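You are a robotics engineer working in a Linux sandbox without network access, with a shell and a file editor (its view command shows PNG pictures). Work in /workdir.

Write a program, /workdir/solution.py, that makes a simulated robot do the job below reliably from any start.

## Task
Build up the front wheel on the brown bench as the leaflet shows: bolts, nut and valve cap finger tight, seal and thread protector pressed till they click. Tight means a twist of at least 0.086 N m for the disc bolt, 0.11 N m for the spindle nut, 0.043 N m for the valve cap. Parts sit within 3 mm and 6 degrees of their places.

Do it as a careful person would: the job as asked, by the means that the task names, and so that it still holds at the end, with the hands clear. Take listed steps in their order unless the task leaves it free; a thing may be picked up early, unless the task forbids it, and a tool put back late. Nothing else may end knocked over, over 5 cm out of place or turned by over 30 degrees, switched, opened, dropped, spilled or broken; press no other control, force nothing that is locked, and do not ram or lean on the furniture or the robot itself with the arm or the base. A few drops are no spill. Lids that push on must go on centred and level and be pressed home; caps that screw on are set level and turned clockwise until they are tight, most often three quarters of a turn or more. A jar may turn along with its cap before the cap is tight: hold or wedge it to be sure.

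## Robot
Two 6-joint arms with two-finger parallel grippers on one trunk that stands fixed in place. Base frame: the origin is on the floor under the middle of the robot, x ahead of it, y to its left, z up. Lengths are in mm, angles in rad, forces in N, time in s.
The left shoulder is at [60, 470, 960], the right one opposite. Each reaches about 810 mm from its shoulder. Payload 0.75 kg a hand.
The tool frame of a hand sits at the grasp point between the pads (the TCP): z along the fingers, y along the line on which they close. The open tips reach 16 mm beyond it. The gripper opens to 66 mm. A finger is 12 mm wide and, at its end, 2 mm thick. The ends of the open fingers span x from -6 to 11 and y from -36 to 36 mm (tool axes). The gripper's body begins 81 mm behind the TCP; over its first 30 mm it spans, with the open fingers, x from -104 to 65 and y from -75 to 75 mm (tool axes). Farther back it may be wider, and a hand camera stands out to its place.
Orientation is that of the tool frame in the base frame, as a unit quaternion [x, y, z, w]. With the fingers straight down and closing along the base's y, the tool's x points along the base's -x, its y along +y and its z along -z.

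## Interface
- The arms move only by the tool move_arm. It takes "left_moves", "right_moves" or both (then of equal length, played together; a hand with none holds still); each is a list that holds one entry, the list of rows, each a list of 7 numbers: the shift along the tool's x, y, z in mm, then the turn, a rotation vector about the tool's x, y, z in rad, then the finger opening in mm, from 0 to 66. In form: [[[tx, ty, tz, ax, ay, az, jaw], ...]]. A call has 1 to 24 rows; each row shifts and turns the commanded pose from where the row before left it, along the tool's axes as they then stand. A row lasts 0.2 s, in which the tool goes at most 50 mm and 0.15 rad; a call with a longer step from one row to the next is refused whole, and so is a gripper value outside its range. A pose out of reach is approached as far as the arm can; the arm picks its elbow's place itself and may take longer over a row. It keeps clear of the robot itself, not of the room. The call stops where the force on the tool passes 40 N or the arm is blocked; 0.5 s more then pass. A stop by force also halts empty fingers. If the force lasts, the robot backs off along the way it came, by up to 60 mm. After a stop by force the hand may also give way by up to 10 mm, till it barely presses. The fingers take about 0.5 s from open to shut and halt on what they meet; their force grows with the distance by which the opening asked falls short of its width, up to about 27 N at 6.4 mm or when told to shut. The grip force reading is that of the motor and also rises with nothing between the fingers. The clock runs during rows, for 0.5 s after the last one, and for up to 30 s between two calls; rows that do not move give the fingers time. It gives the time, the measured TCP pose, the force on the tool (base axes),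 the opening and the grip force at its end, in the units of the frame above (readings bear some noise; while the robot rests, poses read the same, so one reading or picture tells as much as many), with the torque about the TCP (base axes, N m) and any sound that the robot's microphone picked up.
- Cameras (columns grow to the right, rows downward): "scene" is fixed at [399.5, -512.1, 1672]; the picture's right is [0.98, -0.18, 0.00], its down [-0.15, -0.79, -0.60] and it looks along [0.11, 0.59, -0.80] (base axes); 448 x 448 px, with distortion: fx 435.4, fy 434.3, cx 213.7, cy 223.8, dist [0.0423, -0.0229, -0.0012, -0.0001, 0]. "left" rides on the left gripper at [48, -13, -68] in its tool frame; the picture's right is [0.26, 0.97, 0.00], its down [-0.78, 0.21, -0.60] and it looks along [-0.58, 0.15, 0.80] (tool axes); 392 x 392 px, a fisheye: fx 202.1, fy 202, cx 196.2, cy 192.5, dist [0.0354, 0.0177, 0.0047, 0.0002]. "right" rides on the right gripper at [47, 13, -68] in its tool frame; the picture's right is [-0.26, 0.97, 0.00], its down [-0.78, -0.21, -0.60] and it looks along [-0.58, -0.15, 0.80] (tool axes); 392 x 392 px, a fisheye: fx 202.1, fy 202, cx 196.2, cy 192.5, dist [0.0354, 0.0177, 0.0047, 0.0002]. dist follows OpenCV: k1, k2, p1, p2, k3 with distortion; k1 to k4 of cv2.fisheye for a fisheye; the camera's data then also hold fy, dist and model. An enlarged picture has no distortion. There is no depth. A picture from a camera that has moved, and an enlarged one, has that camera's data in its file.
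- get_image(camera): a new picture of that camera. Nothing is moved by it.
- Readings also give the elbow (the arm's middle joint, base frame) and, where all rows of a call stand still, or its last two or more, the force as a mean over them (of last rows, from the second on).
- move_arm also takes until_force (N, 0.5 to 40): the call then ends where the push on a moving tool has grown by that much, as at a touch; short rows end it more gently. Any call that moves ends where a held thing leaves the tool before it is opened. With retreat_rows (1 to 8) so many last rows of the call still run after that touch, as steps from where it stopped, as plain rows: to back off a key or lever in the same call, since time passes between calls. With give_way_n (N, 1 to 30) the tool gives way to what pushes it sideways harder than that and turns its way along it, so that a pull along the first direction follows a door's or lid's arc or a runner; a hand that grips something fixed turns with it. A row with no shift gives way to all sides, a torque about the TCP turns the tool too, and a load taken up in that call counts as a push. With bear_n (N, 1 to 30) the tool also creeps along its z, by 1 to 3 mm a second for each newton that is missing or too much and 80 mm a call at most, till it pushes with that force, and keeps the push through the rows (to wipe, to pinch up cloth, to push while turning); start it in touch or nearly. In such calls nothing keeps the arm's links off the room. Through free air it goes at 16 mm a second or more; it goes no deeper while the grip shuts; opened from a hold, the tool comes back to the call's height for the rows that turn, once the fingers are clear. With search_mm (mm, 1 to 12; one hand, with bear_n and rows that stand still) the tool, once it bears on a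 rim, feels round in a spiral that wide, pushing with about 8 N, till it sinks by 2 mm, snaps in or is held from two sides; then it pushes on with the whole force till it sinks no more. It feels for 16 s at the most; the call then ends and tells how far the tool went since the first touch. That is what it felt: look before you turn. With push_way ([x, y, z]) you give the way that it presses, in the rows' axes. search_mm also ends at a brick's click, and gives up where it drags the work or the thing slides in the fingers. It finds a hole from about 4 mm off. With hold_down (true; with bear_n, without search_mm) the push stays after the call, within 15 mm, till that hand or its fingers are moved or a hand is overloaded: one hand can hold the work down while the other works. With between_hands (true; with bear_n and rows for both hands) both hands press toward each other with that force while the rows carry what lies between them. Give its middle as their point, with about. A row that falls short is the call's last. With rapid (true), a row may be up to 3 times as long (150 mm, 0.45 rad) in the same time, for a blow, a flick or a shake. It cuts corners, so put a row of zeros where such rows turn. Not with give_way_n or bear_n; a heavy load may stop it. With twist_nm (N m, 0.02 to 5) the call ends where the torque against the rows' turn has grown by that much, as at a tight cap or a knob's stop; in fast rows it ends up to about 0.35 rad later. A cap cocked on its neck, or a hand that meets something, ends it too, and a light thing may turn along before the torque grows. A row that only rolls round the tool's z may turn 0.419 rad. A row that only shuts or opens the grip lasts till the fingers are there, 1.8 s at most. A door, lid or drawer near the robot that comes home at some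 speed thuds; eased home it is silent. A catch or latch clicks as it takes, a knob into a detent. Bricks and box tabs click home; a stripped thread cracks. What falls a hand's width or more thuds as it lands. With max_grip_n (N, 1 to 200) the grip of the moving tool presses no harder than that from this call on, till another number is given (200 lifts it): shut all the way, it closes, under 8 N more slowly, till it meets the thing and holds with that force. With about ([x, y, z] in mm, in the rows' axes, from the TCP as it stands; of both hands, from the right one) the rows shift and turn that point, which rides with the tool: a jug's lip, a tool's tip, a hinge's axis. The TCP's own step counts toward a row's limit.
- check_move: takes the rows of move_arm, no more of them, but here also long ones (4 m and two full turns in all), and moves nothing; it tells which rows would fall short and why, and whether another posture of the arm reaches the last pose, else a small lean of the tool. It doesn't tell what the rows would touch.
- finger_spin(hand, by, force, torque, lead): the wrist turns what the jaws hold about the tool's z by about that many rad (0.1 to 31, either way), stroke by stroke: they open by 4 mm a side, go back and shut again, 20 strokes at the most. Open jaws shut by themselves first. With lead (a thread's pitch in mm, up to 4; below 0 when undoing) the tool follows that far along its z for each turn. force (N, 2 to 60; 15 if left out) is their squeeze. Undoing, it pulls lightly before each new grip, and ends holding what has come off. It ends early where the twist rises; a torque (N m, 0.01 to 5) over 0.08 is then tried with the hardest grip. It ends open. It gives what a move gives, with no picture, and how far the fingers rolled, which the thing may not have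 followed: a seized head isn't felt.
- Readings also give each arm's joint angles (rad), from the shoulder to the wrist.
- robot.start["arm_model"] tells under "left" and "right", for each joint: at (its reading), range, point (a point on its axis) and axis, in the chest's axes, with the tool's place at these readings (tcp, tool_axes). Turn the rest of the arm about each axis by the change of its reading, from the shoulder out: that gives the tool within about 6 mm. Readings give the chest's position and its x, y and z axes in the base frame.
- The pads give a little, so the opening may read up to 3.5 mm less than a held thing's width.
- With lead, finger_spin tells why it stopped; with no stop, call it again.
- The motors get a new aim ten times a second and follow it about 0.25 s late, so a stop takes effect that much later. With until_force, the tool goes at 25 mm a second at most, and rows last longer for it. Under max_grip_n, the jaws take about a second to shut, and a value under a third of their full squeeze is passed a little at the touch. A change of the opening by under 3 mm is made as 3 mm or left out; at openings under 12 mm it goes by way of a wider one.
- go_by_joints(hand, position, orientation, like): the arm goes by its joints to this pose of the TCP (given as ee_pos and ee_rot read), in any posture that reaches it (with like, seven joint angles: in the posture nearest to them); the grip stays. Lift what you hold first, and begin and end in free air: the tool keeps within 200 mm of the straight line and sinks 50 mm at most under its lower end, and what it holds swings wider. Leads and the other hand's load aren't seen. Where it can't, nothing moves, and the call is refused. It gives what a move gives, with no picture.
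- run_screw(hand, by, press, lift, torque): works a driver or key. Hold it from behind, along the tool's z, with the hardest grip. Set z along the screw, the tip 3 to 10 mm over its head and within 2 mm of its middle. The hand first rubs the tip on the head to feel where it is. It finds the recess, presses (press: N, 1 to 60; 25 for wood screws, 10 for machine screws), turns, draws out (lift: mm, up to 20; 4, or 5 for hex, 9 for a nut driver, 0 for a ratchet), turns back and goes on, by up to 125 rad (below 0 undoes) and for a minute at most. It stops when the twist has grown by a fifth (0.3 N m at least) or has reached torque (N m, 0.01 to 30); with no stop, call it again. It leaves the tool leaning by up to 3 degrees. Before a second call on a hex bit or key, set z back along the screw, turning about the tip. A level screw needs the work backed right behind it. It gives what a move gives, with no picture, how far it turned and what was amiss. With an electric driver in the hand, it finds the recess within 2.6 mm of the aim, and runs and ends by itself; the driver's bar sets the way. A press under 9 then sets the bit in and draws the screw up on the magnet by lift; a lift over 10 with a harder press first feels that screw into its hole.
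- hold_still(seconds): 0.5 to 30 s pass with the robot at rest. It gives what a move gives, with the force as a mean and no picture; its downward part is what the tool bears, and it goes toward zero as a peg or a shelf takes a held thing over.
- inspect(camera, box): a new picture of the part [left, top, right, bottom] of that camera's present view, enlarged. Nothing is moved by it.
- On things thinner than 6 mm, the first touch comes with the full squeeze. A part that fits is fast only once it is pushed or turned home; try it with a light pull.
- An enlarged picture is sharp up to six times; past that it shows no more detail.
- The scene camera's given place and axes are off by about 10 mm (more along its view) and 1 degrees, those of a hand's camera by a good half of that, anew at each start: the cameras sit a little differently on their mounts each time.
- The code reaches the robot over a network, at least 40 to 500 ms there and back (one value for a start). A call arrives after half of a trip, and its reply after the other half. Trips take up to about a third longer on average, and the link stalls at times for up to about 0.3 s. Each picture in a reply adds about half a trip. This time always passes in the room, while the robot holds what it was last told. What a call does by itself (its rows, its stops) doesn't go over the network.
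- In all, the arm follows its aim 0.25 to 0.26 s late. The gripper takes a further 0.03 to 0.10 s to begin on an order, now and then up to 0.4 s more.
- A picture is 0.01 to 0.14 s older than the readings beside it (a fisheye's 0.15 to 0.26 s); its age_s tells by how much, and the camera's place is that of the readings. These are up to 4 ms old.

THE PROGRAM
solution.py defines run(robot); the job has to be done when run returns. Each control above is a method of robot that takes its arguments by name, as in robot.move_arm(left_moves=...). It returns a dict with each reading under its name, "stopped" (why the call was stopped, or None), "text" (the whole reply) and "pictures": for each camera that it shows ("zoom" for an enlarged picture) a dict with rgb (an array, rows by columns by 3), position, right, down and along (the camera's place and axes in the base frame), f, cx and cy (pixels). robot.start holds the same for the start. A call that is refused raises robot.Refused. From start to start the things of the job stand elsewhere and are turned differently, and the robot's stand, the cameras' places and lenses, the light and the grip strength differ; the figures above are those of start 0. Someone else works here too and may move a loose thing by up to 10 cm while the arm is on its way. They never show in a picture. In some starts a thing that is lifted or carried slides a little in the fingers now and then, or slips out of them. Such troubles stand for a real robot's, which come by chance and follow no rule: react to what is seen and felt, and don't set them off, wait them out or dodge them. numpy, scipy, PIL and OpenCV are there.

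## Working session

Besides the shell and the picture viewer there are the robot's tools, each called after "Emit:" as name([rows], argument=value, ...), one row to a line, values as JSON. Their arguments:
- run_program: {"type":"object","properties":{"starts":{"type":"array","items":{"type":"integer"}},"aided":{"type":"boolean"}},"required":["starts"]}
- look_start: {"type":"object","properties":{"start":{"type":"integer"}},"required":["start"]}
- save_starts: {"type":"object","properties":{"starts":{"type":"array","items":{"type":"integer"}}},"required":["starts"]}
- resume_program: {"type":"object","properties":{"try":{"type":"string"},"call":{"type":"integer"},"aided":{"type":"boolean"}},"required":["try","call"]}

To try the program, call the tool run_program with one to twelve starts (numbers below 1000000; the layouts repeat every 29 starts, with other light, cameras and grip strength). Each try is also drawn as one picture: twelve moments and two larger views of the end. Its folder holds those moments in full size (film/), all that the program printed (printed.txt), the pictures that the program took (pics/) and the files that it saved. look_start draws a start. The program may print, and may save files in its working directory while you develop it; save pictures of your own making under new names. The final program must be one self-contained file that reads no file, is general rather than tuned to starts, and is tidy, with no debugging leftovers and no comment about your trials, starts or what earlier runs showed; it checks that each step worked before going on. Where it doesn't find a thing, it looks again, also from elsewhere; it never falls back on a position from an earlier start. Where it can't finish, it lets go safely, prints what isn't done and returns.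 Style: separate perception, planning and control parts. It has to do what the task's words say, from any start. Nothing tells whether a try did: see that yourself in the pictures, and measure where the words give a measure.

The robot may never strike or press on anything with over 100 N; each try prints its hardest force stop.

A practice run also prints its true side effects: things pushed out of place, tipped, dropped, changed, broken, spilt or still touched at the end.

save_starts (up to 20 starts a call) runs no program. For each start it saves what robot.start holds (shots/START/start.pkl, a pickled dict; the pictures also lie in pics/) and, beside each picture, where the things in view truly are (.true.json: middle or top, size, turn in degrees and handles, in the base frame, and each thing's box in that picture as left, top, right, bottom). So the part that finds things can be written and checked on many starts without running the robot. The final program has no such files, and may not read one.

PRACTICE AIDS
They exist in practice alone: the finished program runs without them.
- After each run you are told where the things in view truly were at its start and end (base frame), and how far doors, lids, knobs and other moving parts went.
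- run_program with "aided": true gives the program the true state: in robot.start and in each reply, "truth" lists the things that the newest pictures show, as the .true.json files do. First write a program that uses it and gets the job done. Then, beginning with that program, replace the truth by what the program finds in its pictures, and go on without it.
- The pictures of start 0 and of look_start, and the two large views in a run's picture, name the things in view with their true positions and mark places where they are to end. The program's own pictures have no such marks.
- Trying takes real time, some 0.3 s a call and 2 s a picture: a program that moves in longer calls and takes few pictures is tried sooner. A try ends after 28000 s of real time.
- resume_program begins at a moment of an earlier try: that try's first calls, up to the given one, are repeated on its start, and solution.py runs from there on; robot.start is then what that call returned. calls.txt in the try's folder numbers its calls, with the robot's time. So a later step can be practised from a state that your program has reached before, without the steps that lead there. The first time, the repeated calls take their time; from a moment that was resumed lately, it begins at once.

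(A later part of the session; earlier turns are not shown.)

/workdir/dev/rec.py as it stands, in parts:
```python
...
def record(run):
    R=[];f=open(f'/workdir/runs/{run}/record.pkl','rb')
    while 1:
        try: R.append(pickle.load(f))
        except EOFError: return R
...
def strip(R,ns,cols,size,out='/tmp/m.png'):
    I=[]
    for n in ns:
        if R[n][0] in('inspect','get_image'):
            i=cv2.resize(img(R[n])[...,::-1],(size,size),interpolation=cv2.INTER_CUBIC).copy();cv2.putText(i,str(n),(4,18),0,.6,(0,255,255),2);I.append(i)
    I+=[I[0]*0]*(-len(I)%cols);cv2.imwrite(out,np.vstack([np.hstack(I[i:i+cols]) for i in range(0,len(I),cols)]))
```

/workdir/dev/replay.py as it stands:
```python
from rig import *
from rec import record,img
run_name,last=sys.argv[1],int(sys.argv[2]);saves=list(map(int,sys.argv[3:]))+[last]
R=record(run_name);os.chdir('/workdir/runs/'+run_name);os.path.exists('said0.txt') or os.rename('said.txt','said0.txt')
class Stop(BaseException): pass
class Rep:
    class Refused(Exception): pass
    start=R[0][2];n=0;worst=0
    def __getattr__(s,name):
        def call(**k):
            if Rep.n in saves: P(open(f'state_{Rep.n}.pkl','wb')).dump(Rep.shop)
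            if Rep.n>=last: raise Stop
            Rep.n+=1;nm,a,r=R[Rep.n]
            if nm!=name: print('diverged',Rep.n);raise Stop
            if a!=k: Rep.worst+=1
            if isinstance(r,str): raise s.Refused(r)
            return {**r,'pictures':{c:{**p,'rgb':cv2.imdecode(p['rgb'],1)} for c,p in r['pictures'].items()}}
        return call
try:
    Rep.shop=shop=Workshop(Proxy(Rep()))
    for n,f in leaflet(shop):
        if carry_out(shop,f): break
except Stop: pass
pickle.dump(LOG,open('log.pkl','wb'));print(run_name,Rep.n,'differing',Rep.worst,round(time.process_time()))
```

Emit:
run_program(starts=[174,175,176,177,178,179,180,181,182,183], aided=false)

```text
start 174: the program ran to its end; ended at 4276 s after 2561 calls; force stops 0; side effects: none; picture: runs/069_start174/film.png
truly, at the start (base frame, mm): long distance tube middle [605.0, -216.0, 770.0], turned 5.0 degrees; ball bearing middle [557.0, -161.0, 746.0], turned -123.0 degrees; brake disc middle [609.0, 601.0, 758.0], turned -96.0 degrees; short collar middle [415.0, -240.0, 751.0], turned -30.0 degrees; spindle washer middle [407.0, -109.0, 755.0], turned -89.0 degrees; dust seal middle [467.0, -157.0, 744.0], turned 0.0 degrees; disc bolt middle [477.0, -286.0, 758.0], turned -83.0 degrees; disc bolt middle [516.0, -282.0, 758.0], turned -83.0 degrees; disc bolt middle [556.0, -277.0, 758.0], turned -83.0 degrees; disc bolt middle [596.0, -273.0, 758.0], turned -83.0 degrees; spindle nut middle [413.0, -48.0, 745.0], turned -99.0 degrees; thread protector middle [409.0, 464.0, 748.0], turned -111.0 degrees; valve cap middle [412.0, -11.0, 748.0], turned -55.0 degrees; washer peg middle [407.0, -109.0, 749.0], turned -89.0 degrees; bolt block middle [536.0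, -280.0, 750.0], turned -83.0 degrees; red lead middle [479.0, -450.0, 743.0]
truly, at the end (base frame, mm): ball bearing middle [705.0, 180.0, 856.0], turned 179.0 degrees; brake disc middle [704.0, 180.0, 867.0], turned -180.0 degrees; short collar middle [410.0, 56.0, 751.0], turned 23.0 degrees; spindle washer middle [407.0, -109.0, 755.0], turned -89.0 degrees; dust seal middle [705.0, 180.0, 866.0], turned -73.0 degrees; disc bolt middle [677.0, 152.0, 866.0], turned -93.0 degrees; disc bolt middle [733.0, 208.0, 866.0], turned -165.0 degrees; disc bolt middle [733.0, 152.0, 866.0], turned -166.0 degrees; disc bolt middle [674.0, 176.0, 881.0], turned 165.0 degrees; spindle nut middle [413.0, -48.0, 745.0], turned -99.0 degrees; thread protector middle [409.0, 464.0, 748.0], turned -111.0 degrees; valve cap middle [412.0, -11.0, 748.0], turned -55.0 degrees; red lead middle [479.0, -450.0, 743.0]; green lead middle [479.0, -549.0, 743.0]; red plug middle [576.0, -474.0, 746.0], turned -90.0 degrees; red plug middle [576.0, -428.0, 746.0], turned -90.0 degrees
Done: finding the wheel
Done: finding the parts
Done: distance tube
Done: ball bearing
Done: dust seal
Trying again, as the brake disc isn't in the fingers
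Done: brake disc
Done: disc bolt 1
Done: disc bolt 2
Done: disc bolt 3
Trying again, as the disc bolt isn't to be seen on its thread
Trying again, as the disc bolt isn't to be seen on its thread
Trying again, as the disc bolt isn't to be seen on its thread
Trying again, as the disc bolt isn't to be seen on its thread
Trying again, as the disc bolt isn't to be seen on its thread
Trying again, as the disc bolt isn't to be seen on its thread
Not done, as the disc bolt had missed its thread: disc bolt 4, short collar, washer, spindle nut, valve cap, thread protector

start 175: the program ran to its end; ended at 1720 s after 1072 calls; force stops 2, the hardest at 40 N; side effects: none; picture: runs/069_start175/film.png
truly, at the start (base frame, mm): long distance tube middle [582.0, -202.0, 770.0], turned 144.0 degrees; ball bearing middle [393.0, -163.0, 746.0], turned 161.0 degrees; brake disc middle [430.0, 626.0, 758.0], turned -67.0 degrees; short collar middle [232.0, -97.0, 751.0], turned 157.0 degrees; spindle washer middle [280.0, -110.0, 755.0], turned -90.0 degrees; dust seal middle [318.0, -162.0, 744.0], turned -88.0 degrees; disc bolt middle [296.0, -239.0, 758.0], turned -111.0 degrees; disc bolt middle [333.0, -254.0, 758.0], turned -111.0 degrees; disc bolt middle [370.0, -268.0, 758.0], turned -111.0 degrees; disc bolt middle [408.0, -282.0, 758.0], turned -111.0 degrees; spindle nut middle [300.0, 87.0, 745.0], turned -90.0 degrees; thread protector middle [270.0, 391.0, 748.0], turned -120.0 degrees; valve cap middle [260.0, 23.0, 748.0], turned -65.0 degrees; washer peg middle [280.0, -110.0, 749.0], turned -90.0 degrees; bench wheel middle [555.0, 180.0, 826.0], turned -90.0 degrees; bolt block middle [352.0, -261.0, 750.0], turned -111.0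 degrees
truly, at the end (base frame, mm): ball bearing middle [555.0, 180.0, 856.0], turned 80.0 degrees; brake disc middle [555.0, 180.0, 867.0], turned 0.0 degrees; short collar middle [455.0, -140.0, 751.0], turned 165.0 degrees; spindle washer middle [280.0, -110.0, 755.0], turned -90.0 degrees; dust seal middle [555.0, 180.0, 866.0], turned 163.0 degrees; disc bolt middle [297.0, -240.0, 758.0], turned -111.0 degrees; disc bolt middle [455.0, -138.0, 759.0], turned 83.0 degrees; disc bolt middle [372.0, -268.0, 758.0], turned -111.0 degrees; disc bolt middle [409.0, -282.0, 758.0], turned -111.0 degrees; spindle nut middle [300.0, 87.0, 745.0], turned -90.0 degrees; thread protector middle [270.0, 391.0, 748.0], turned -120.0 degrees; valve cap middle [260.0, 23.0, 748.0], turned -65.0 degrees; red plug middle [426.0, -474.0, 746.0], turned -90.0 degrees; red lead middle [329.0, -450.0, 743.0]; red plug middle [426.0, -428.0, 746.0], turned -90.0 degrees; green plug middle [426.0, -526.0, 746.0], turned -90.0 degrees
Done: finding the wheel
Done: finding the parts
Done: distance tube
Trying again, as the ball bearing isn't where it was
Done: ball bearing
Done: dust seal
Done: brake disc
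Trying again, as the disc bolt isn't in the fingers
Trying again, as the short collar isn't where it was
Trying again, as no free way to the disc bolt
Trying again, as no free way to the disc bolt
Trying again, as no free way to the short collar
Trying again, as the disc bolt isn't where it was
Not done, as the short collar isn't where it was: disc bolt 1, disc bolt 2, disc bolt 3, disc bolt 4, short collar, washer, spindle nut, valve cap, thread protector

start 176: the program ran to its end; ended at 4033 s after 2118 calls; force stops 0; side effects: none; picture: runs/069_start176/film.png
truly, at the start (base frame, mm): long distance tube middle [300.0, -192.0, 770.0], turned 108.0 degrees; ball bearing middle [597.0, -174.0, 746.0], turned 109.0 degrees; brake disc middle [554.0, 683.0, 758.0], turned -77.0 degrees; short collar middle [284.0, -24.0, 751.0], turned 137.0 degrees; spindle washer middle [339.0, -70.0, 755.0], turned -85.0 degrees; dust seal middle [325.0, -130.0, 744.0], turned -17.0 degrees; disc bolt middle [358.0, -195.0, 758.0], turned -105.0 degrees; disc bolt middle [396.0, -206.0, 758.0], turned -105.0 degrees; disc bolt middle [435.0, -217.0, 758.0], turned -105.0 degrees; disc bolt middle [473.0, -227.0, 758.0], turned -105.0 degrees; spindle nut middle [455.0, -94.0, 745.0], turned -76.0 degrees; thread protector middle [450.0, 516.0, 748.0], turned -118.0 degrees; valve cap middle [321.0, 26.0, 748.0], turned -86.0 degrees; washer peg middle [339.0, -70.0, 749.0], turned -85.0 degrees; bolt block middle [415.0, -211.0, 750.0], turned -105.0 degrees; red lead middle [379.0, -400.0, 743.0]
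truly, at the end (base frame, mm): long distance tube middle [605.0, 230.0, 820.0], turned 155.0 degrees; brake disc middle [606.0, 230.0, 867.0], turned 180.0 degrees; short collar middle [605.0, 230.0, 873.0], turned 176.0 degrees; spindle washer middle [604.0, 230.0, 885.0], turned -50.0 degrees; dust seal middle [605.0, 230.0, 866.0], turned 52.0 degrees; disc bolt middle [577.0, 202.0, 866.0], turned -19.0 degrees; disc bolt middle [633.0, 202.0, 866.0], turned 76.0 degrees; disc bolt middle [633.0, 258.0, 866.0], turned 7.0 degrees; disc bolt middle [577.0, 258.0, 866.0], turned -34.0 degrees; spindle nut middle [605.0, 230.0, 892.0], turned 7.0 degrees; thread protector middle [605.0, 230.0, 908.0], turned -99.0 degrees; valve cap middle [434.0, 215.0, 876.0], turned -115.0 degrees; green lead middle [379.0, -499.0, 743.0]; red lead middle [379.0, -400.0, 743.0]; green plug middle [476.0, -476.0, 746.0], turned -90.0 degrees; green plug middle [476.0, -522.0, 746.0], turned -90.0 degrees
Done: finding the wheel
Done: finding the parts
Done: distance tube
Done: ball bearing
Done: dust seal
Done: brake disc
Done: disc bolt 1
Done: disc bolt 2
Done: disc bolt 3
Done: disc bolt 4
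Done: short collar
Done: washer
Done: spindle nut
Done: valve cap
Done: thread protector

start 177: the program ran to its end; ended at 4352 s after 2750 calls; force stops 1, the hardest at 40 N; side effects: none; picture: runs/069_start177/film.png
truly, at the start (base frame, mm): long distance tube middle [343.0, -255.0, 770.0], turned 37.0 degrees; ball bearing middle [487.0, -191.0, 746.0], turned 165.0 degrees; brake disc middle [475.0, 580.0, 758.0], turned -66.0 degrees; short collar middle [386.0, -321.0, 751.0], turned -171.0 degrees; spindle washer middle [364.0, -169.0, 755.0], turned -88.0 degrees; dust seal middle [412.0, -244.0, 744.0], turned -97.0 degrees; disc bolt middle [478.0, -266.0, 758.0], turned -104.0 degrees; disc bolt middle [517.0, -276.0, 758.0], turned -104.0 degrees; disc bolt middle [555.0, -285.0, 758.0], turned -104.0 degrees; disc bolt middle [594.0, -295.0, 758.0], turned -104.0 degrees; spindle nut middle [425.0, -161.0, 745.0], turned -76.0 degrees; thread protector middle [423.0, 396.0, 748.0], turned -90.0 degrees; valve cap middle [354.0, 13.0, 748.0], turned -96.0 degrees; washer peg middle [364.0, -169.0, 749.0], turned -88.0 degrees; bolt block middle [536.0, -281.0, 750.0], turned -104.0 degrees
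truly, at the end (base frame, mm): long distance tube middle [655.0, 129.0, 820.0], turned 51.0 degrees; brake disc middle [655.0, 130.0, 867.0], turned 180.0 degrees; short collar middle [655.0, 130.0, 873.0], turned -108.0 degrees; spindle washer middle [656.0, 130.0, 885.0], turned -63.0 degrees; dust seal middle [655.0, 130.0, 866.0], turned -55.0 degrees; disc bolt middle [627.0, 158.0, 866.0], turned -36.0 degrees; disc bolt middle [683.0, 102.0, 866.0], turned -106.0 degrees; disc bolt middle [627.0, 102.0, 866.0], turned -101.0 degrees; spindle nut middle [655.0, 130.0, 892.0], turned -59.0 degrees; thread protector middle [655.0, 130.0, 908.0], turned -8.0 degrees; valve cap middle [484.0, 115.0, 876.0], turned -159.0 degrees; red lead middle [429.0, -500.0, 743.0]; green lead middle [429.0, -599.0, 743.0]; disc rest middle [475.0, 579.0, 748.0], turned 23.0 degrees; red plug middle [526.0, -478.0, 746.0], turned -90.0 degrees; red plug middle [526.0, -524.0, 746.0], turned -90.0 degrees
Done: finding the wheel
Done: finding the parts
Done: distance tube
Done: ball bearing
Done: dust seal
Done: brake disc
Done: disc bolt 1
Done: disc bolt 2
Done: disc bolt 3
Done: disc bolt 4
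Done: short collar
Done: washer
Trying again, as the spindle nut isn't where it was
Done: spindle nut
Done: valve cap
Done: thread protector

start 178: the program ran to its end; ended at 3932 s after 2274 calls; force stops 0; side effects: none; picture: runs/069_start178/film.png
truly, at the start (base frame, mm): long distance tube middle [625.0, -74.0, 770.0], turned -89.0 degrees; ball bearing middle [501.0, -77.0, 746.0], turned 172.0 degrees; brake disc middle [444.0, 702.0, 758.0], turned -96.0 degrees; short collar middle [354.0, -145.0, 751.0], turned 23.0 degrees; spindle washer middle [433.0, -16.0, 755.0], turned -102.0 degrees; dust seal middle [406.0, -90.0, 744.0], turned -54.0 degrees; disc bolt middle [400.0, -150.0, 758.0], turned -90.0 degrees; disc bolt middle [440.0, -150.0, 758.0], turned -90.0 degrees; disc bolt middle [480.0, -150.0, 758.0], turned -90.0 degrees; disc bolt middle [520.0, -150.0, 758.0], turned -90.0 degrees; spindle nut middle [498.0, 15.0, 745.0], turned -80.0 degrees; thread protector middle [376.0, 518.0, 748.0], turned -105.0 degrees; valve cap middle [359.0, 165.0, 748.0], turned -77.0 degrees; bolt block middle [460.0, -150.0, 750.0], turned -90.0 degrees; washer peg middle [433.0, -16.0, 749.0], turned -102.0 degrees; red lead middle [429.0, -350.0, 743.0]
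truly, at the end (base frame, mm): long distance tube middle [655.0, 279.0, 820.0], turned -89.0 degrees; ball bearing middle [656.0, 280.0, 856.0], turned -177.0 degrees; brake disc middle [656.0, 279.0, 867.0], turned 180.0 degrees; short collar middle [655.0, 280.0, 873.0], turned 39.0 degrees; spindle washer middle [655.0, 280.0, 885.0], turned -89.0 degrees; dust seal middle [655.0, 280.0, 866.0], turned 1.0 degrees; disc bolt middle [627.0, 308.0, 866.0], turned -80.0 degrees; disc bolt middle [683.0, 252.0, 866.0], turned -60.0 degrees; disc bolt middle [627.0, 252.0, 866.0], turned -77.0 degrees; disc bolt middle [683.0, 308.0, 866.0], turned -107.0 degrees; spindle nut middle [655.0, 280.0, 892.0], turned -48.0 degrees; thread protector middle [655.0, 280.0, 908.0], turned -30.0 degrees; valve cap middle [484.0, 265.0, 876.0], turned -118.0 degrees; green lead middle [429.0, -449.0, 743.0]; red lead middle [429.0, -350.0, 743.0]; green plug middle [526.0, -472.0, 746.0], turned -90.0 degrees
Done: finding the wheel
Done: finding the parts
Done: distance tube
Done: ball bearing
Done: dust seal
Done: brake disc
Done: disc bolt 1
Done: disc bolt 2
Done: disc bolt 3
Done: disc bolt 4
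Done: short collar
Done: washer
Done: spindle nut
Done: valve cap
Done: thread protector

start 179: the program ran to its end; ended at 4036 s after 2148 calls; force stops 0; side effects: none; picture: runs/069_start179/film.png
truly, at the start (base frame, mm): long distance tube middle [449.0, -93.0, 770.0], turned 180.0 degrees; ball bearing middle [509.0, -177.0, 746.0], turned 66.0 degrees; brake disc middle [463.0, 709.0, 758.0], turned -76.0 degrees; short collar middle [553.0, -124.0, 751.0], turned 176.0 degrees; spindle washer middle [311.0, 37.0, 755.0], turned -86.0 degrees; dust seal middle [322.0, -50.0, 744.0], turned -116.0 degrees; disc bolt middle [313.0, -158.0, 758.0], turned -91.0 degrees; disc bolt middle [353.0, -159.0, 758.0], turned -91.0 degrees; disc bolt middle [393.0, -161.0, 758.0], turned -91.0 degrees; disc bolt middle [433.0, -162.0, 758.0], turned -91.0 degrees; spindle nut middle [402.0, -32.0, 745.0], turned -65.0 degrees; thread protector middle [353.0, 405.0, 748.0], turned -54.0 degrees; valve cap middle [302.0, 137.0, 748.0], turned -68.0 degrees; bolt block middle [373.0, -160.0, 750.0], turned -91.0 degrees; washer peg middle [311.0, 37.0, 749.0], turned -86.0 degrees; red lead middle [379.0, -350.0, 743.0]
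truly, at the end (base frame, mm): brake disc middle [606.0, 280.0, 867.0], turned 180.0 degrees; short collar middle [605.0, 280.0, 873.0], turned -101.0 degrees; spindle washer middle [605.0, 279.0, 885.0], turned -47.0 degrees; dust seal middle [605.0, 280.0, 866.0], turned -75.0 degrees; disc bolt middle [633.0, 252.0, 866.0], turned -45.0 degrees; disc bolt middle [633.0, 308.0, 866.0], turned -56.0 degrees; disc bolt middle [577.0, 252.0, 866.0], turned 39.0 degrees; disc bolt middle [577.0, 308.0, 866.0], turned -20.0 degrees; spindle nut middle [605.0, 280.0, 892.0], turned -49.0 degrees; thread protector middle [605.0, 280.0, 908.0], turned -62.0 degrees; valve cap middle [434.0, 265.0, 876.0], turned -103.0 degrees; green lead middle [379.0, -449.0, 743.0]; green plug middle [476.0, -472.0, 746.0], turned -90.0 degrees; green plug middle [476.0, -426.0, 746.0], turned -90.0 degrees; red lead middle [379.0, -350.0, 743.0]; white plug middle [476.0, -524.0, 746.0], turned -90.0 degrees
Done: finding the wheel
Done: finding the parts
Done: distance tube
Trying again, as the ball bearing isn't where it was
Done: ball bearing
Done: dust seal
Done: brake disc
Done: disc bolt 1
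Done: disc bolt 2
Done: disc bolt 3
Done: disc bolt 4
Done: short collar
Done: washer
Done: spindle nut
Done: valve cap
Done: thread protector

start 180: the program ran to its end; ended at 3289 s after 2141 calls; force stops 0; side effects: none; picture: runs/069_start180/film.png
truly, at the start (base frame, mm): long distance tube middle [470.0, -223.0, 770.0], turned 148.0 degrees; ball bearing middle [420.0, -159.0, 746.0], turned 71.0 degrees; brake disc middle [352.0, 667.0, 758.0], turned -84.0 degrees; short collar middle [620.0, -208.0, 751.0], turned -56.0 degrees; spindle washer middle [260.0, -59.0, 755.0], turned -85.0 degrees; dust seal middle [405.0, -87.0, 744.0], turned 180.0 degrees; disc bolt middle [255.0, -227.0, 758.0], turned -88.0 degrees; disc bolt middle [295.0, -226.0, 758.0], turned -88.0 degrees; disc bolt middle [335.0, -225.0, 758.0], turned -88.0 degrees; disc bolt middle [375.0, -224.0, 758.0], turned -88.0 degrees; spindle nut middle [355.0, -68.0, 745.0], turned -102.0 degrees; thread protector middle [273.0, 350.0, 748.0], turned -121.0 degrees; valve cap middle [265.0, 175.0, 748.0], turned -121.0 degrees; bolt block middle [315.0, -225.0, 750.0], turned -88.0 degrees; washer peg middle [260.0, -59.0, 749.0], turned -85.0 degrees; red plug middle [426.0, -378.0, 746.0], turned -90.0 degrees
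truly, at the end (base frame, mm): brake disc middle [555.0, 230.0, 867.0], turned 180.0 degrees; short collar middle [555.0, 230.0, 873.0], turned 54.0 degrees; spindle washer middle [555.0, 230.0, 885.0], turned 17.0 degrees; dust seal middle [555.0, 230.0, 866.0], turned -47.0 degrees; disc bolt middle [527.0, 258.0, 866.0], turned -30.0 degrees; disc bolt middle [583.0, 258.0, 866.0], turned -80.0 degrees; disc bolt middle [583.0, 202.0, 866.0], turned 5.0 degrees; disc bolt middle [527.0, 202.0, 866.0], turned -22.0 degrees; spindle nut middle [555.0, 230.0, 892.0], turned -116.0 degrees; thread protector middle [555.0, 230.0, 908.0], turned -118.0 degrees; valve cap middle [384.0, 215.0, 876.0], turned -173.0 degrees; green plug middle [426.0, -476.0, 746.0], turned -90.0 degrees; green lead middle [329.0, -499.0, 743.0]; red plug middle [426.0, -424.0, 746.0], turned -90.0 degrees; green plug middle [426.0, -522.0, 746.0], turned -90.0 degrees; red lead middle [329.0, -400.0, 743.0]
Done: finding the wheel
Done: finding the parts
Done: distance tube
Done: ball bearing
Done: dust seal
Done: brake disc
Done: disc bolt 1
Done: disc bolt 2
Done: disc bolt 3
Done: disc bolt 4
Done: short collar
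Done: washer
Trying again, as the spindle nut doesn't come tight
Done: spindle nut
Done: valve cap
Done: thread protector

start 181: the program ran to its end; ended at 3232 s after 2140 calls; force stops 0; side effects: none; picture: runs/069_start181/film.png
truly, at the start (base frame, mm): long distance tube middle [663.0, -170.0, 770.0], turned -78.0 degrees; ball bearing middle [453.0, -104.0, 746.0], turned 81.0 degrees; brake disc middle [417.0, 686.0, 758.0], turned -70.0 degrees; short collar middle [368.0, -94.0, 751.0], turned 21.0 degrees; spindle washer middle [289.0, -72.0, 755.0], turned -112.0 degrees; dust seal middle [315.0, -131.0, 744.0], turned -82.0 degrees; disc bolt middle [258.0, -217.0, 758.0], turned -82.0 degrees; disc bolt middle [298.0, -212.0, 758.0], turned -82.0 degrees; disc bolt middle [337.0, -207.0, 758.0], turned -82.0 degrees; disc bolt middle [377.0, -201.0, 758.0], turned -82.0 degrees; spindle nut middle [274.0, 7.0, 745.0], turned -70.0 degrees; thread protector middle [314.0, 484.0, 748.0], turned -128.0 degrees; valve cap middle [262.0, 48.0, 748.0], turned -111.0 degrees; bolt block middle [317.0, -209.0, 750.0], turned -82.0 degrees; washer peg middle [289.0, -72.0, 749.0], turned -112.0 degrees; red lead middle [329.0, -400.0, 743.0]
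truly, at the end (base frame, mm): ball bearing middle [555.0, 230.0, 856.0], turned -24.0 degrees; brake disc middle [555.0, 229.0, 867.0], turned 180.0 degrees; short collar middle [555.0, 230.0, 873.0], turned -3.0 degrees; spindle washer middle [555.0, 230.0, 885.0], turned -71.0 degrees; dust seal middle [555.0, 230.0, 866.0], turned -44.0 degrees; disc bolt middle [583.0, 258.0, 866.0], turned -18.0 degrees; disc bolt middle [527.0, 202.0, 866.0], turned -74.0 degrees; disc bolt middle [583.0, 202.0, 866.0], turned -52.0 degrees; disc bolt middle [527.0, 258.0, 866.0], turned -30.0 degrees; spindle nut middle [555.0, 230.0, 892.0], turned 4.0 degrees; thread protector middle [555.0, 230.0, 908.0], turned -75.0 degrees; valve cap middle [384.0, 215.0, 876.0], turned -165.0 degrees; green lead middle [329.0, -499.0, 743.0]; green plug middle [426.0, -476.0, 746.0], turned -90.0 degrees; red plug middle [426.0, -424.0, 746.0], turned -90.0 degrees; green plug middle [426.0, -522.0, 746.0], turned -90.0 degrees
Done: finding the wheel
Done: finding the parts
Done: distance tube
Done: ball bearing
Done: dust seal
Done: brake disc
Done: disc bolt 1
Trying again, as the disc bolt has levered the hand aside
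Done: disc bolt 2
Done: disc bolt 3
Done: disc bolt 4
Done: short collar
Done: washer
Done: spindle nut
Done: valve cap
Done: thread protector

start 182: the program ran to its end; ended at 3971 s after 2099 calls; force stops 0; side effects: none; picture: runs/069_start182/film.png
truly, at the start (base frame, mm): long distance tube middle [300.0, -269.0, 770.0], turned 74.0 degrees; ball bearing middle [439.0, -153.0, 746.0], turned 160.0 degrees; brake disc middle [373.0, 676.0, 758.0], turned -84.0 degrees; short collar middle [355.0, -80.0, 751.0], turned 10.0 degrees; spindle washer middle [302.0, -63.0, 755.0], turned -100.0 degrees; dust seal middle [308.0, -161.0, 744.0], turned -71.0 degrees; disc bolt middle [287.0, -224.0, 758.0], turned -89.0 degrees; disc bolt middle [327.0, -224.0, 758.0], turned -89.0 degrees; disc bolt middle [367.0, -223.0, 758.0], turned -89.0 degrees; disc bolt middle [407.0, -222.0, 758.0], turned -89.0 degrees; spindle nut middle [360.0, -39.0, 745.0], turned -104.0 degrees; thread protector middle [256.0, 509.0, 748.0], turned -107.0 degrees; valve cap middle [245.0, 95.0, 748.0], turned -94.0 degrees; washer peg middle [302.0, -63.0, 749.0], turned -100.0 degrees; bolt block middle [347.0, -223.0, 750.0], turned -89.0 degrees; bench wheel middle [555.0, 230.0, 826.0], turned -90.0 degrees
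truly, at the end (base frame, mm): long distance tube middle [555.0, 230.0, 820.0], turned 158.0 degrees; ball bearing middle [555.0, 230.0, 856.0], turned 121.0 degrees; brake disc middle [555.0, 230.0, 867.0], turned -179.0 degrees; short collar middle [555.0, 230.0, 873.0], turned 54.0 degrees; spindle washer middle [555.0, 230.0, 885.0], turned -61.0 degrees; dust seal middle [555.0, 230.0, 866.0], turned 95.0 degrees; disc bolt middle [583.0, 258.0, 866.0], turned -77.0 degrees; disc bolt middle [583.0, 202.0, 866.0], turned -51.0 degrees; disc bolt middle [527.0, 258.0, 866.0], turned -29.0 degrees; disc bolt middle [527.0, 202.0, 866.0], turned 41.0 degrees; spindle nut middle [555.0, 230.0, 892.0], turned -176.0 degrees; thread protector middle [555.0, 230.0, 908.0], turned -165.0 degrees; valve cap middle [384.0, 215.0, 876.0], turned -150.0 degrees; green lead middle [329.0, -499.0, 743.0]; green plug middle [426.0, -476.0, 746.0], turned -90.0 degrees; red plug middle [426.0, -424.0, 746.0], turned -90.0 degrees
Done: finding the wheel
Done: finding the parts
Done: distance tube
Done: ball bearing
Done: dust seal
Done: brake disc
Done: disc bolt 1
Done: disc bolt 2
Done: disc bolt 3
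Done: disc bolt 4
Done: short collar
Done: washer
Done: spindle nut
Done: valve cap
Done: thread protector

start 183: the program ran to its end; ended at 3400 s after 1946 calls; force stops 0; side effects: none; picture: runs/069_start183/film.png
truly, at the start (base frame, mm): long distance tube middle [574.0, -144.0, 770.0], turned -12.0 degrees; ball bearing middle [516.0, -49.0, 746.0], turned -40.0 degrees; brake disc middle [486.0, 771.0, 758.0], turned -107.0 degrees; short collar middle [557.0, -104.0, 751.0], turned -161.0 degrees; spindle washer middle [414.0, -20.0, 755.0], turned -63.0 degrees; dust seal middle [312.0, -1.0, 744.0], turned -100.0 degrees; disc bolt middle [321.0, -87.0, 758.0], turned -106.0 degrees; disc bolt middle [360.0, -98.0, 758.0], turned -106.0 degrees; disc bolt middle [398.0, -109.0, 758.0], turned -106.0 degrees; disc bolt middle [437.0, -120.0, 758.0], turned -106.0 degrees; spindle nut middle [369.0, 206.0, 745.0], turned -85.0 degrees; valve cap middle [295.0, 195.0, 748.0], turned -93.0 degrees; bolt block middle [379.0, -103.0, 750.0], turned -106.0 degrees; washer peg middle [414.0, -20.0, 749.0], turned -63.0 degrees; red lead middle [379.0, -300.0, 743.0]; red plug middle [476.0, -278.0, 746.0], turned -90.0 degrees
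truly, at the end (base frame, mm): ball bearing middle [605.0, 330.0, 856.0], turned 3.0 degrees; brake disc middle [605.0, 330.0, 867.0], turned -180.0 degrees; short collar middle [605.0, 330.0, 878.0], turned -90.0 degrees; spindle washer middle [414.0, -20.0, 755.0], turned -63.0 degrees; dust seal middle [605.0, 330.0, 866.0], turned -50.0 degrees; disc bolt middle [577.0, 302.0, 866.0], turned -80.0 degrees; disc bolt middle [577.0, 358.0, 866.0], turned -94.0 degrees; disc bolt middle [633.0, 302.0, 866.0], turned -47.0 degrees; disc bolt middle [633.0, 358.0, 866.0], turned -82.0 degrees; spindle nut middle [369.0, 206.0, 745.0], turned -85.0 degrees; valve cap middle [295.0, 195.0, 748.0], turned -93.0 degrees; green lead middle [379.0, -399.0, 743.0]; white plug middle [476.0, -474.0, 746.0], turned -90.0 degrees; green plug middle [476.0, -422.0, 746.0], turned -90.0 degrees; green plug middle [476.0, -376.0, 746.0], turned -90.0 degrees; red lead middle [379.0, -300.0, 743.0]
Done: finding the wheel
Done: finding the parts
Trying again, as the distance tube isn't in the fingers
Done: distance tube
Done: ball bearing
Done: dust seal
Done: brake disc
Done: disc bolt 1
Trying again, as no free way to the disc bolt
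Done: disc bolt 2
Done: disc bolt 3
Done: disc bolt 4
Trying again, as the short collar stands proud of its seat
Trying again, as the short collar stands proud of its seat
Trying again, as the short collar stands proud of its seat
Trying again, as the short collar stands proud of its seat
Trying again, as the short collar stands proud of its seat
Trying again, as the short collar stands proud of its seat
Not done, as the short collar stands proud of its seat: short collar, washer, spindle nut, valve cap, thread protector
```

```bash
cd /workdir/dev; python3 build.py ../solution.py; cd ../runs; echo 183; grep -n -A34 "fetched short collar" 069_start183/said.txt | cut -c1-135 | head -24; echo 174; grep -n -B22 -A14 -m1 "to be seen on its thread" 069_start174/said.txt | cut -c1-135; tail -n 12 069_start174/said.txt | cut -c1-135; echo 175; grep -n -B14 -A60 -m1 "bolt isn't in the fingers" 069_start175/said.txt | cut -c1-135; cat ../dev/rec.py
```

```text
undefined set()
long [] lines 3079
183
492:[1841 3270s] fetched short collar 14.78
493-[1844 3277s] hold short collar 19.40 [ 0.93 -0.31 -0.87  0.89 -2.53 -0.  ]
494-[1851 3287s] try [ 0.  0. -0.] [-0.25  0.67 -2.72] 2.72
495-[1854 3290s] hold short collar 19.40 [-0.3   0.6   0.8  -0.21 -0.74 -0.  ]
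496-[1854 3290s] in [ 0.53  0.27 -6.86] 6.86
497-[1860 3300s] height short collar 867.40 [  0.78   0.04 866.3 ] 0.00 0.82 1.00
498-[1860 3300s] TROUBLE the short collar stands proud of its seat
499-[1870 3312s] wheel [0.19 0.58 0.  ] 0.02 0.89
500-[1873 3315s] height short collar 867.26 [  0.91   0.08 866.01] 0.00 0.82 1.00
501-[1873 3315s] TROUBLE the short collar stands proud of its seat
502-[1883 3327s] wheel [0.06 0.68 0.  ] 0.03 0.86
503-[1886 3330s] height short collar 867.61 [  0.9    0.12 866.34] 0.00 0.77 1.00
504-[1886 3330s] TROUBLE the short collar stands proud of its seat
505-[1896 3341s] wheel [0.11 0.54 0.  ] 0.03 0.89
506-[1899 3345s] height short collar 867.60 [  0.95   0.08 866.3 ] 0.00 0.84 1.00
507-[1899 3345s] TROUBLE the short collar stands proud of its seat
508-[1909 3356s] wheel [0.11 0.71 0.  ] 0.01 0.86
509-[1912 3359s] height short collar 867.71 [  0.96   0.02 866.35] 0.00 0.81 1.00
510-[1912 3359s] TROUBLE the short collar stands proud of its seat
511-[1922 3371s] wheel [0.02 0.56 0.  ] 0.03 0.90
512-[1925 3374s] height short collar 867.72 [  0.69   0.   866.69] 0.00 0.77 1.00
513-[1925 3374s] TROUBLE the short collar stands proud of its seat
514-[1935 3386s] wheel [0.06 0.48 0.  ] 0.03 0.87
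515-[1938 3389s] height short collar 867.56 [  0.34  -0.06 867.  ] 0.00 0.85 1.00
174
470-[1844 3133s] hold disc bolt 10.80 [-1.45  0.14 -1.79  0.44  2.3  -0.59]
471-[1850 3142s] put disc bolt [-0.81  0.89 -0.46]
472-[1867 3170s] took disc bolt 10.80
473-[1868 3173s] fetched disc bolt 50.60
474-[1870 3174s] hold disc bolt 10.80 [ 0.81 -0.35  0.51  0.06 -1.63  2.29]
475-[1873 3182s] hold disc bolt 10.80 [-0.76  0.24 -0.69  0.46  1.13  0.18]
476-[1877 3188s] face 0.44
477-[1885 3196s] try [ 0.  0. -0.] [-0.39 -0.04 -3.84] 4.27
478-[1889 3202s] hold disc bolt 10.80 [ 0.35  0.61  1.14 -1.65 -0.53 -0.35]
479-[1889 3202s] in [ 1.53 -0.84 -4.78] 5.21
480-[1894 3210s] stroke 50.00 28.39 -73.61 None
481-[1898 3217s] height disc bolt 856.65 [ -0.86   0.07 857.04] 21.78 0.33 1.00
482-[1910 3231s] missed 3.90 [ 0.2  -0.77 -0.46]
483-[1918 3239s] missed 3.90 [ 0.13 -1.58 -2.84]
484-[1922 3246s] height disc bolt 864.17 [ -0.92   0.62 864.99] -4.71 0.43 1.00
485-[1923 3246s] leaning [-2.41 -0.17  0.08] [-0.15 -0.14  0.98] 0.49 1.00
486-[1926 3251s] height disc bolt 855.45 [ -0.16  -1.03 855.42] -8.60 0.32 1.00
487-[1927 3251s] leaning [-3.4  -1.76  0.14] [-0.1  -0.38  0.92] 0.48 1.00
488-[1930 3256s] height disc bolt 866.79 [  0.33  -1.12 865.63] 6.65 0.35 1.00
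489-[1931 3256s] leaning [-0.93  3.15  0.  ] [-0.32 -0.55  0.77] 0.46 1.00
490-[1934 3263s] height disc bolt 854.88 [  0.39  -1.16 854.94] 13.02 0.45 1.00
491-[1935 3263s] leaning [-1.76 -2.23  0.23] [-0.26 -0.31  0.91] 0.55 1.00
492:[1935 3263s] TROUBLE the disc bolt isn't to be seen on its thread
493-[1946 3278s] wheel [0.7  0.74 0.  ] 0.01 0.81
494-[2313 3921s] stroke 50.00 28.39 -73.61 None
495-[2317 3930s] height disc bolt 859.63 [  0.68   0.31 859.25] 13.90 0.27 1.00
496-[2323 3937s] missed 4.10 [ 0.96 -1.44 -1.47]
497-[2327 3942s] missed 4.20 [ 0.46 -2.04 -0.17]
498-[2331 3949s] height disc bolt 863.06 [ -0.53  -0.02 863.44] -3.08 0.32 1.00
499-[2332 3949s] leaning [ 3.05  0.94 -0.12] [-0.   -0.41  0.91] 0.42 1.00
500-[2335 3954s] height disc bolt 857.79 [ -0.52  -1.1  858.21] 14.67 0.27 1.00
501-[2336 3954s] leaning [2.41 0.98 0.12] [-0.52 -0.29  0.8 ] 0.47 1.00
502-[2339 3959s] height disc bolt 855.76 [ -0.38  -0.89 856.49] -1.87 0.32 1.00
503-[2340 3959s] leaning [-3.13 -0.59  0.09] [-0.35 -0.19  0.92] 0.53 1.00
504-[2343 3966s] height disc bolt 862.59 [  0.64   1.01 862.8 ] -6.35 0.35 1.00
505-[2344 3966s] leaning [3.5  0.05 0.16] [-0.29 -0.55  0.79] 0.59 1.00
506-[2344 3966s] TROUBLE the disc bolt isn't to be seen on its thread
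[2524 4218s] leaning [ 3.07 -1.    0.13] [ 0.13 -0.53  0.84] 0.37 1.00
[2527 4222s] height disc bolt 858.35 [  0.43   0.28 857.64] -25.28 0.26 1.00
[2528 4222s] leaning [ 0.5  -2.49  0.21] [ 0.28 -0.55  0.79] 0.37 1.00
[2531 4229s] height disc bolt 862.67 [  1.5   -0.79 861.99] -9.83 0.32 1.00
[2532 4229s] leaning [ 2.33 -3.3   0.04] [-0.18 -0.53  0.83] 0.72 1.00
[2540 4242s] restart 0.00 [ 0.28 -0.82  0.79]
[2543 4248s]   down 0.00 [-0.8  -2.38  2.79]
[2545 4252s]   down 0.00 [-0.33 -0.9   2.18]
[2547 4255s]   down 0.00 [-0.83 -0.28  2.09]
[2549 4259s]   down 0.00 [-0.77 -1.13  1.57]
[2552 4263s] TROUBLE the disc bolt had missed its thread
[2561 4275s] end
175
94-[680 1067s] take [-1.14  0.51  3.07]
95-[685 1085s] over 22.90 [-0.72 -0.46  2.04]
96-[691 1093s] down 22.90 [-0.64  1.24 -3.36]
97-[697 1102s] disc [-1.45 -9.92  4.25  5.81 -0.7  -5.84]
98-[725 1134s] spindle [ 0.47 -0.16 -0.  ] 0.76 [-0.06  0.33  0.57]
99-[725 1134s] disc [-0.15  0.32  0.    0.25  0.02 -0.39]
100-[728 1138s] wheel [ 0.44 -0.13  0.  ] -0.11 0.80
101-[744 1171s] took short collar 19.60
102-[751 1190s] hold short collar 19.60 [ 1.53 -0.69 -0.8  -0.84 -4.19 -0.03]
103-[755 1196s] put short collar [ 0.7   0.38 -0.88]
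104-[774 1224s] took disc bolt 11.00
105-[778 1233s] hold disc bolt 11.00 [ 1.53 -0.2   0.52 -0.52  0.02  0.04]
106-[782 1240s] put disc bolt [1.17 1.08 0.24]
107-[799 1268s] took disc bolt 0.00
108:[800 1271s] TROUBLE the disc bolt isn't in the fingers
109-[811 1288s] wheel [0.5  0.02 0.  ] -0.07 0.77
110-[846 1337s] found again disc bolt [267.01 -37.18 758.  ] False
111-[850 1346s] wheel [0.53 0.21 0.  ] -0.03 0.79
112-[853 1354s] TROUBLE the short collar isn't where it was
113-[864 1370s] wheel [0.74 0.19 0.  ] -0.05 0.83
114-[896 1419s] found again short collar [265.81 -42.18 750.75] False
115-[900 1427s] wheel [0.51 0.25 0.  ] -0.07 0.79
116-[916 1451s] took short collar 19.40
117-[923 1467s] hold short collar 19.40 None
118-[927 1472s] put short collar [ 0.08 -0.56 -0.66]
119-[932 1478s] TROUBLE no free way to the disc bolt
120-[943 1494s] wheel [0.8  0.05 0.  ] -0.08 0.83
121-[946 1497s] wheel [0.79 0.04 0.  ] -0.06 0.82
122-[950 1503s] TROUBLE no free way to the disc bolt
123-[961 1519s] wheel [0.39 0.18 0.  ] -0.07 0.81
124-[964 1522s] wheel [0.39 0.17 0.  ] -0.07 0.81
125-[979 1549s] took short collar 19.80
126-[986 1569s] hold short collar 19.80 [ 0.09  0.18  0.03 -0.11  0.64  0.  ]
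127-[990 1574s] put short collar [1.6  1.36 1.06]
128-[993 1582s] TROUBLE no free way to the short collar
129-[1003 1594s] wheel [0.35 0.19 0.  ] -0.07 0.78
130-[1006 1597s] wheel [0.25 0.17 0.  ] -0.09 0.78
131-[1009 1602s] TROUBLE the disc bolt isn't where it was
132-[1020 1618s] wheel [ 0.67 -0.1   0.  ] -0.04 0.80
133-[1055 1682s] found again disc bolt [ 451.61 -137.78  758.  ] False
134-[1059 1691s] wheel [0.52 0.44 0.  ] -0.02 0.79
135-[1063 1705s] TROUBLE the short collar isn't where it was
136-[1072 1720s] end
import pickle,cv2,numpy as np
def record(run):
    R=[];f=open(f'/workdir/runs/{run}/record.pkl','rb')
    while 1:
        try: R.append(pickle.load(f))
        except EOFError: return R
def img(e):
    p=list(e[2]['pictures'].values())[0];return cv2.imdecode(p['rgb'],1)
def strip(R,ns,cols,size,out='/tmp/m.png'):
    I=[]
    for n in ns:
        if R[n][0] in('inspect','get_image'):
            i=cv2.resize(img(R[n])[...,::-1],(size,size),interpolation=cv2.INTER_CUBIC).copy();cv2.putText(i,str(n),(4,18),0,.6,(0,255,255),2);I.append(i)
    I+=[I[0]*0]*(-len(I)%cols);cv2.imwrite(out,np.vstack([np.hstack(I[i:i+cols]) for i in range(0,len(I),cols)]))
```

```bash
cd /workdir/dev; (python3 replay.py 069_start175 935 799 850 900 > /tmp/r1.txt 2>&1 &); (python3 replay.py 069_start183 1873 1870 > /tmp/r2.txt 2>&1 &); python3 - <<'EOF'
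from rec import *
strip(record('069_start183'),[1860,1873,1886,1938],4,300,'/tmp/a.png')
strip(record('069_start174'),[1873,1889,1898,1923],4,300,'/tmp/b.png')
R=record('069_start175');strip(R,list(range(778,801))+[846,853,896,903,904,905,923,930,931,932],4,300,'/tmp/c.png')
cv2.imwrite('/tmp/m.png',np.vstack([cv2.imread(f'/tmp/{x}.png') for x in 'abc']))
for n in range(783,802): print(n,R[n][0],R[n][2].get('time_s'),R[n][2].get('left_ee_pos'),R[n][2].get('left_gripper_width'),R[n][2].get('heard'),str(R[n][2].get('stopped'))[:50])
EOF
cd ../runs; grep -h -B1 "\] in \[" 068_*/said*.txt 069_*/said*.txt | grep -A1 "hold disc bolt" | grep "\] in" | awk '{print $NF}' | sort -n | uniq | tr '\n' ' '; grep -h "height short collar\|height washer" 068_*/said.txt 069_*/said.txt | awk '{print $4,$5,$6}' | tr '\n' ';'
```

```text
783 move_arm 1241.4 [372.5, 476.4, 1016.3] 66.0 None None
784 move_arm 1242.8 [372.5, 476.4, 1016.3] 66.0 None None
785 move_arm 1247.6 [372.5, 476.4, 1016.3] 66.0 None None
786 move_arm 1253.2 [270.2, -65.8, 859.4] 24.0 None None
787 hold_still 1254.6 [270.3, -65.7, 859.2] 24.0 None None
788 inspect None None None None None
789 inspect None None None None None
790 move_arm 1257.1 [272.0, -64.7, 857.9] 24.0 None None
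791 move_arm 1259.4 [271.2, -65.0, 794.2] 24.0 None None
792 hold_still 1260.8 [271.2, -65.0, 794.1] 24.0 None None
793 inspect None None None None None
794 move_arm 1262.8 [270.1, -63.8, 779.3] 24.0 None None
795 move_arm 1263.9 [273.5, -60.5, 783.4] 24.0 None None
796 go_by_joints 1264.9 [271.8, -65.9, 780.5] 24.0 None None
797 move_arm 1266.0 [274.9, -62.0, 783.3] 24.0 None None
798 go_by_joints 1267.1 [272.2, -65.0, 779.5] 24.0 None None
799 move_arm 1268.4 [271.8, -66.5, 779.9] 0.0 None None
800 move_arm 1271.4 [272.4, -65.1, 860.2] 0.0 None None
801 move_arm 1272.4 [272.3, -65.1, 861.8] 0.0 None None
1.74 2.28 2.99 3.28 3.38 3.43 3.45 3.52 3.54 3.59 3.62 3.68 3.69 3.70 3.73 3.88 4.18 5.21 5.22 5.71 5.88 5.90 5.96 6.11 6.12 6.19 6.21 6.31 6.32 6.34 6.35 6.37 6.38 6.39 6.41 6.47 6.52 6.53 6.54 6.55 6.57 6.58 6.59 6.62 6.64 6.66 6.67 6.68 6.69 6.70 6.71 6.72 6.73 6.79 6.80 6.84 6.85 6.86 6.87 6.89 6.91 6.92 6.93 6.95 6.98 7.06 7.13 7.20 7.23 7.24 7.42 7.88 8.01 short collar 859.77;washer 882.72 [;short collar 859.91;washer 882.89 [;short collar 860.33;washer 883.39 [;short collar 859.91;washer 883.02 [;short collar 861.25;washer 883.24 [;short collar 860.72;washer 883.21 [;short collar 859.75;washer 882.90 [;short collar 860.17;washer 882.24 [;short collar 859.50;washer 883.07 [;short collar 860.02;washer 882.91 [;short collar 861.13;washer 883.58 [;short collar 860.20;washer 882.59 [;short collar 859.06;washer 883.09 [;short collar 860.60;washer 883.10 [;short collar 861.14;washer 883.25 [;short collar 860.70;washer 883.67 [;short collar 867.40;short collar 867.26;short collar 867.61;short collar 867.60;short collar 867.71;short collar 867.72;short collar 867.56;grep: 069_start175/said.txt: No such file or directory
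```

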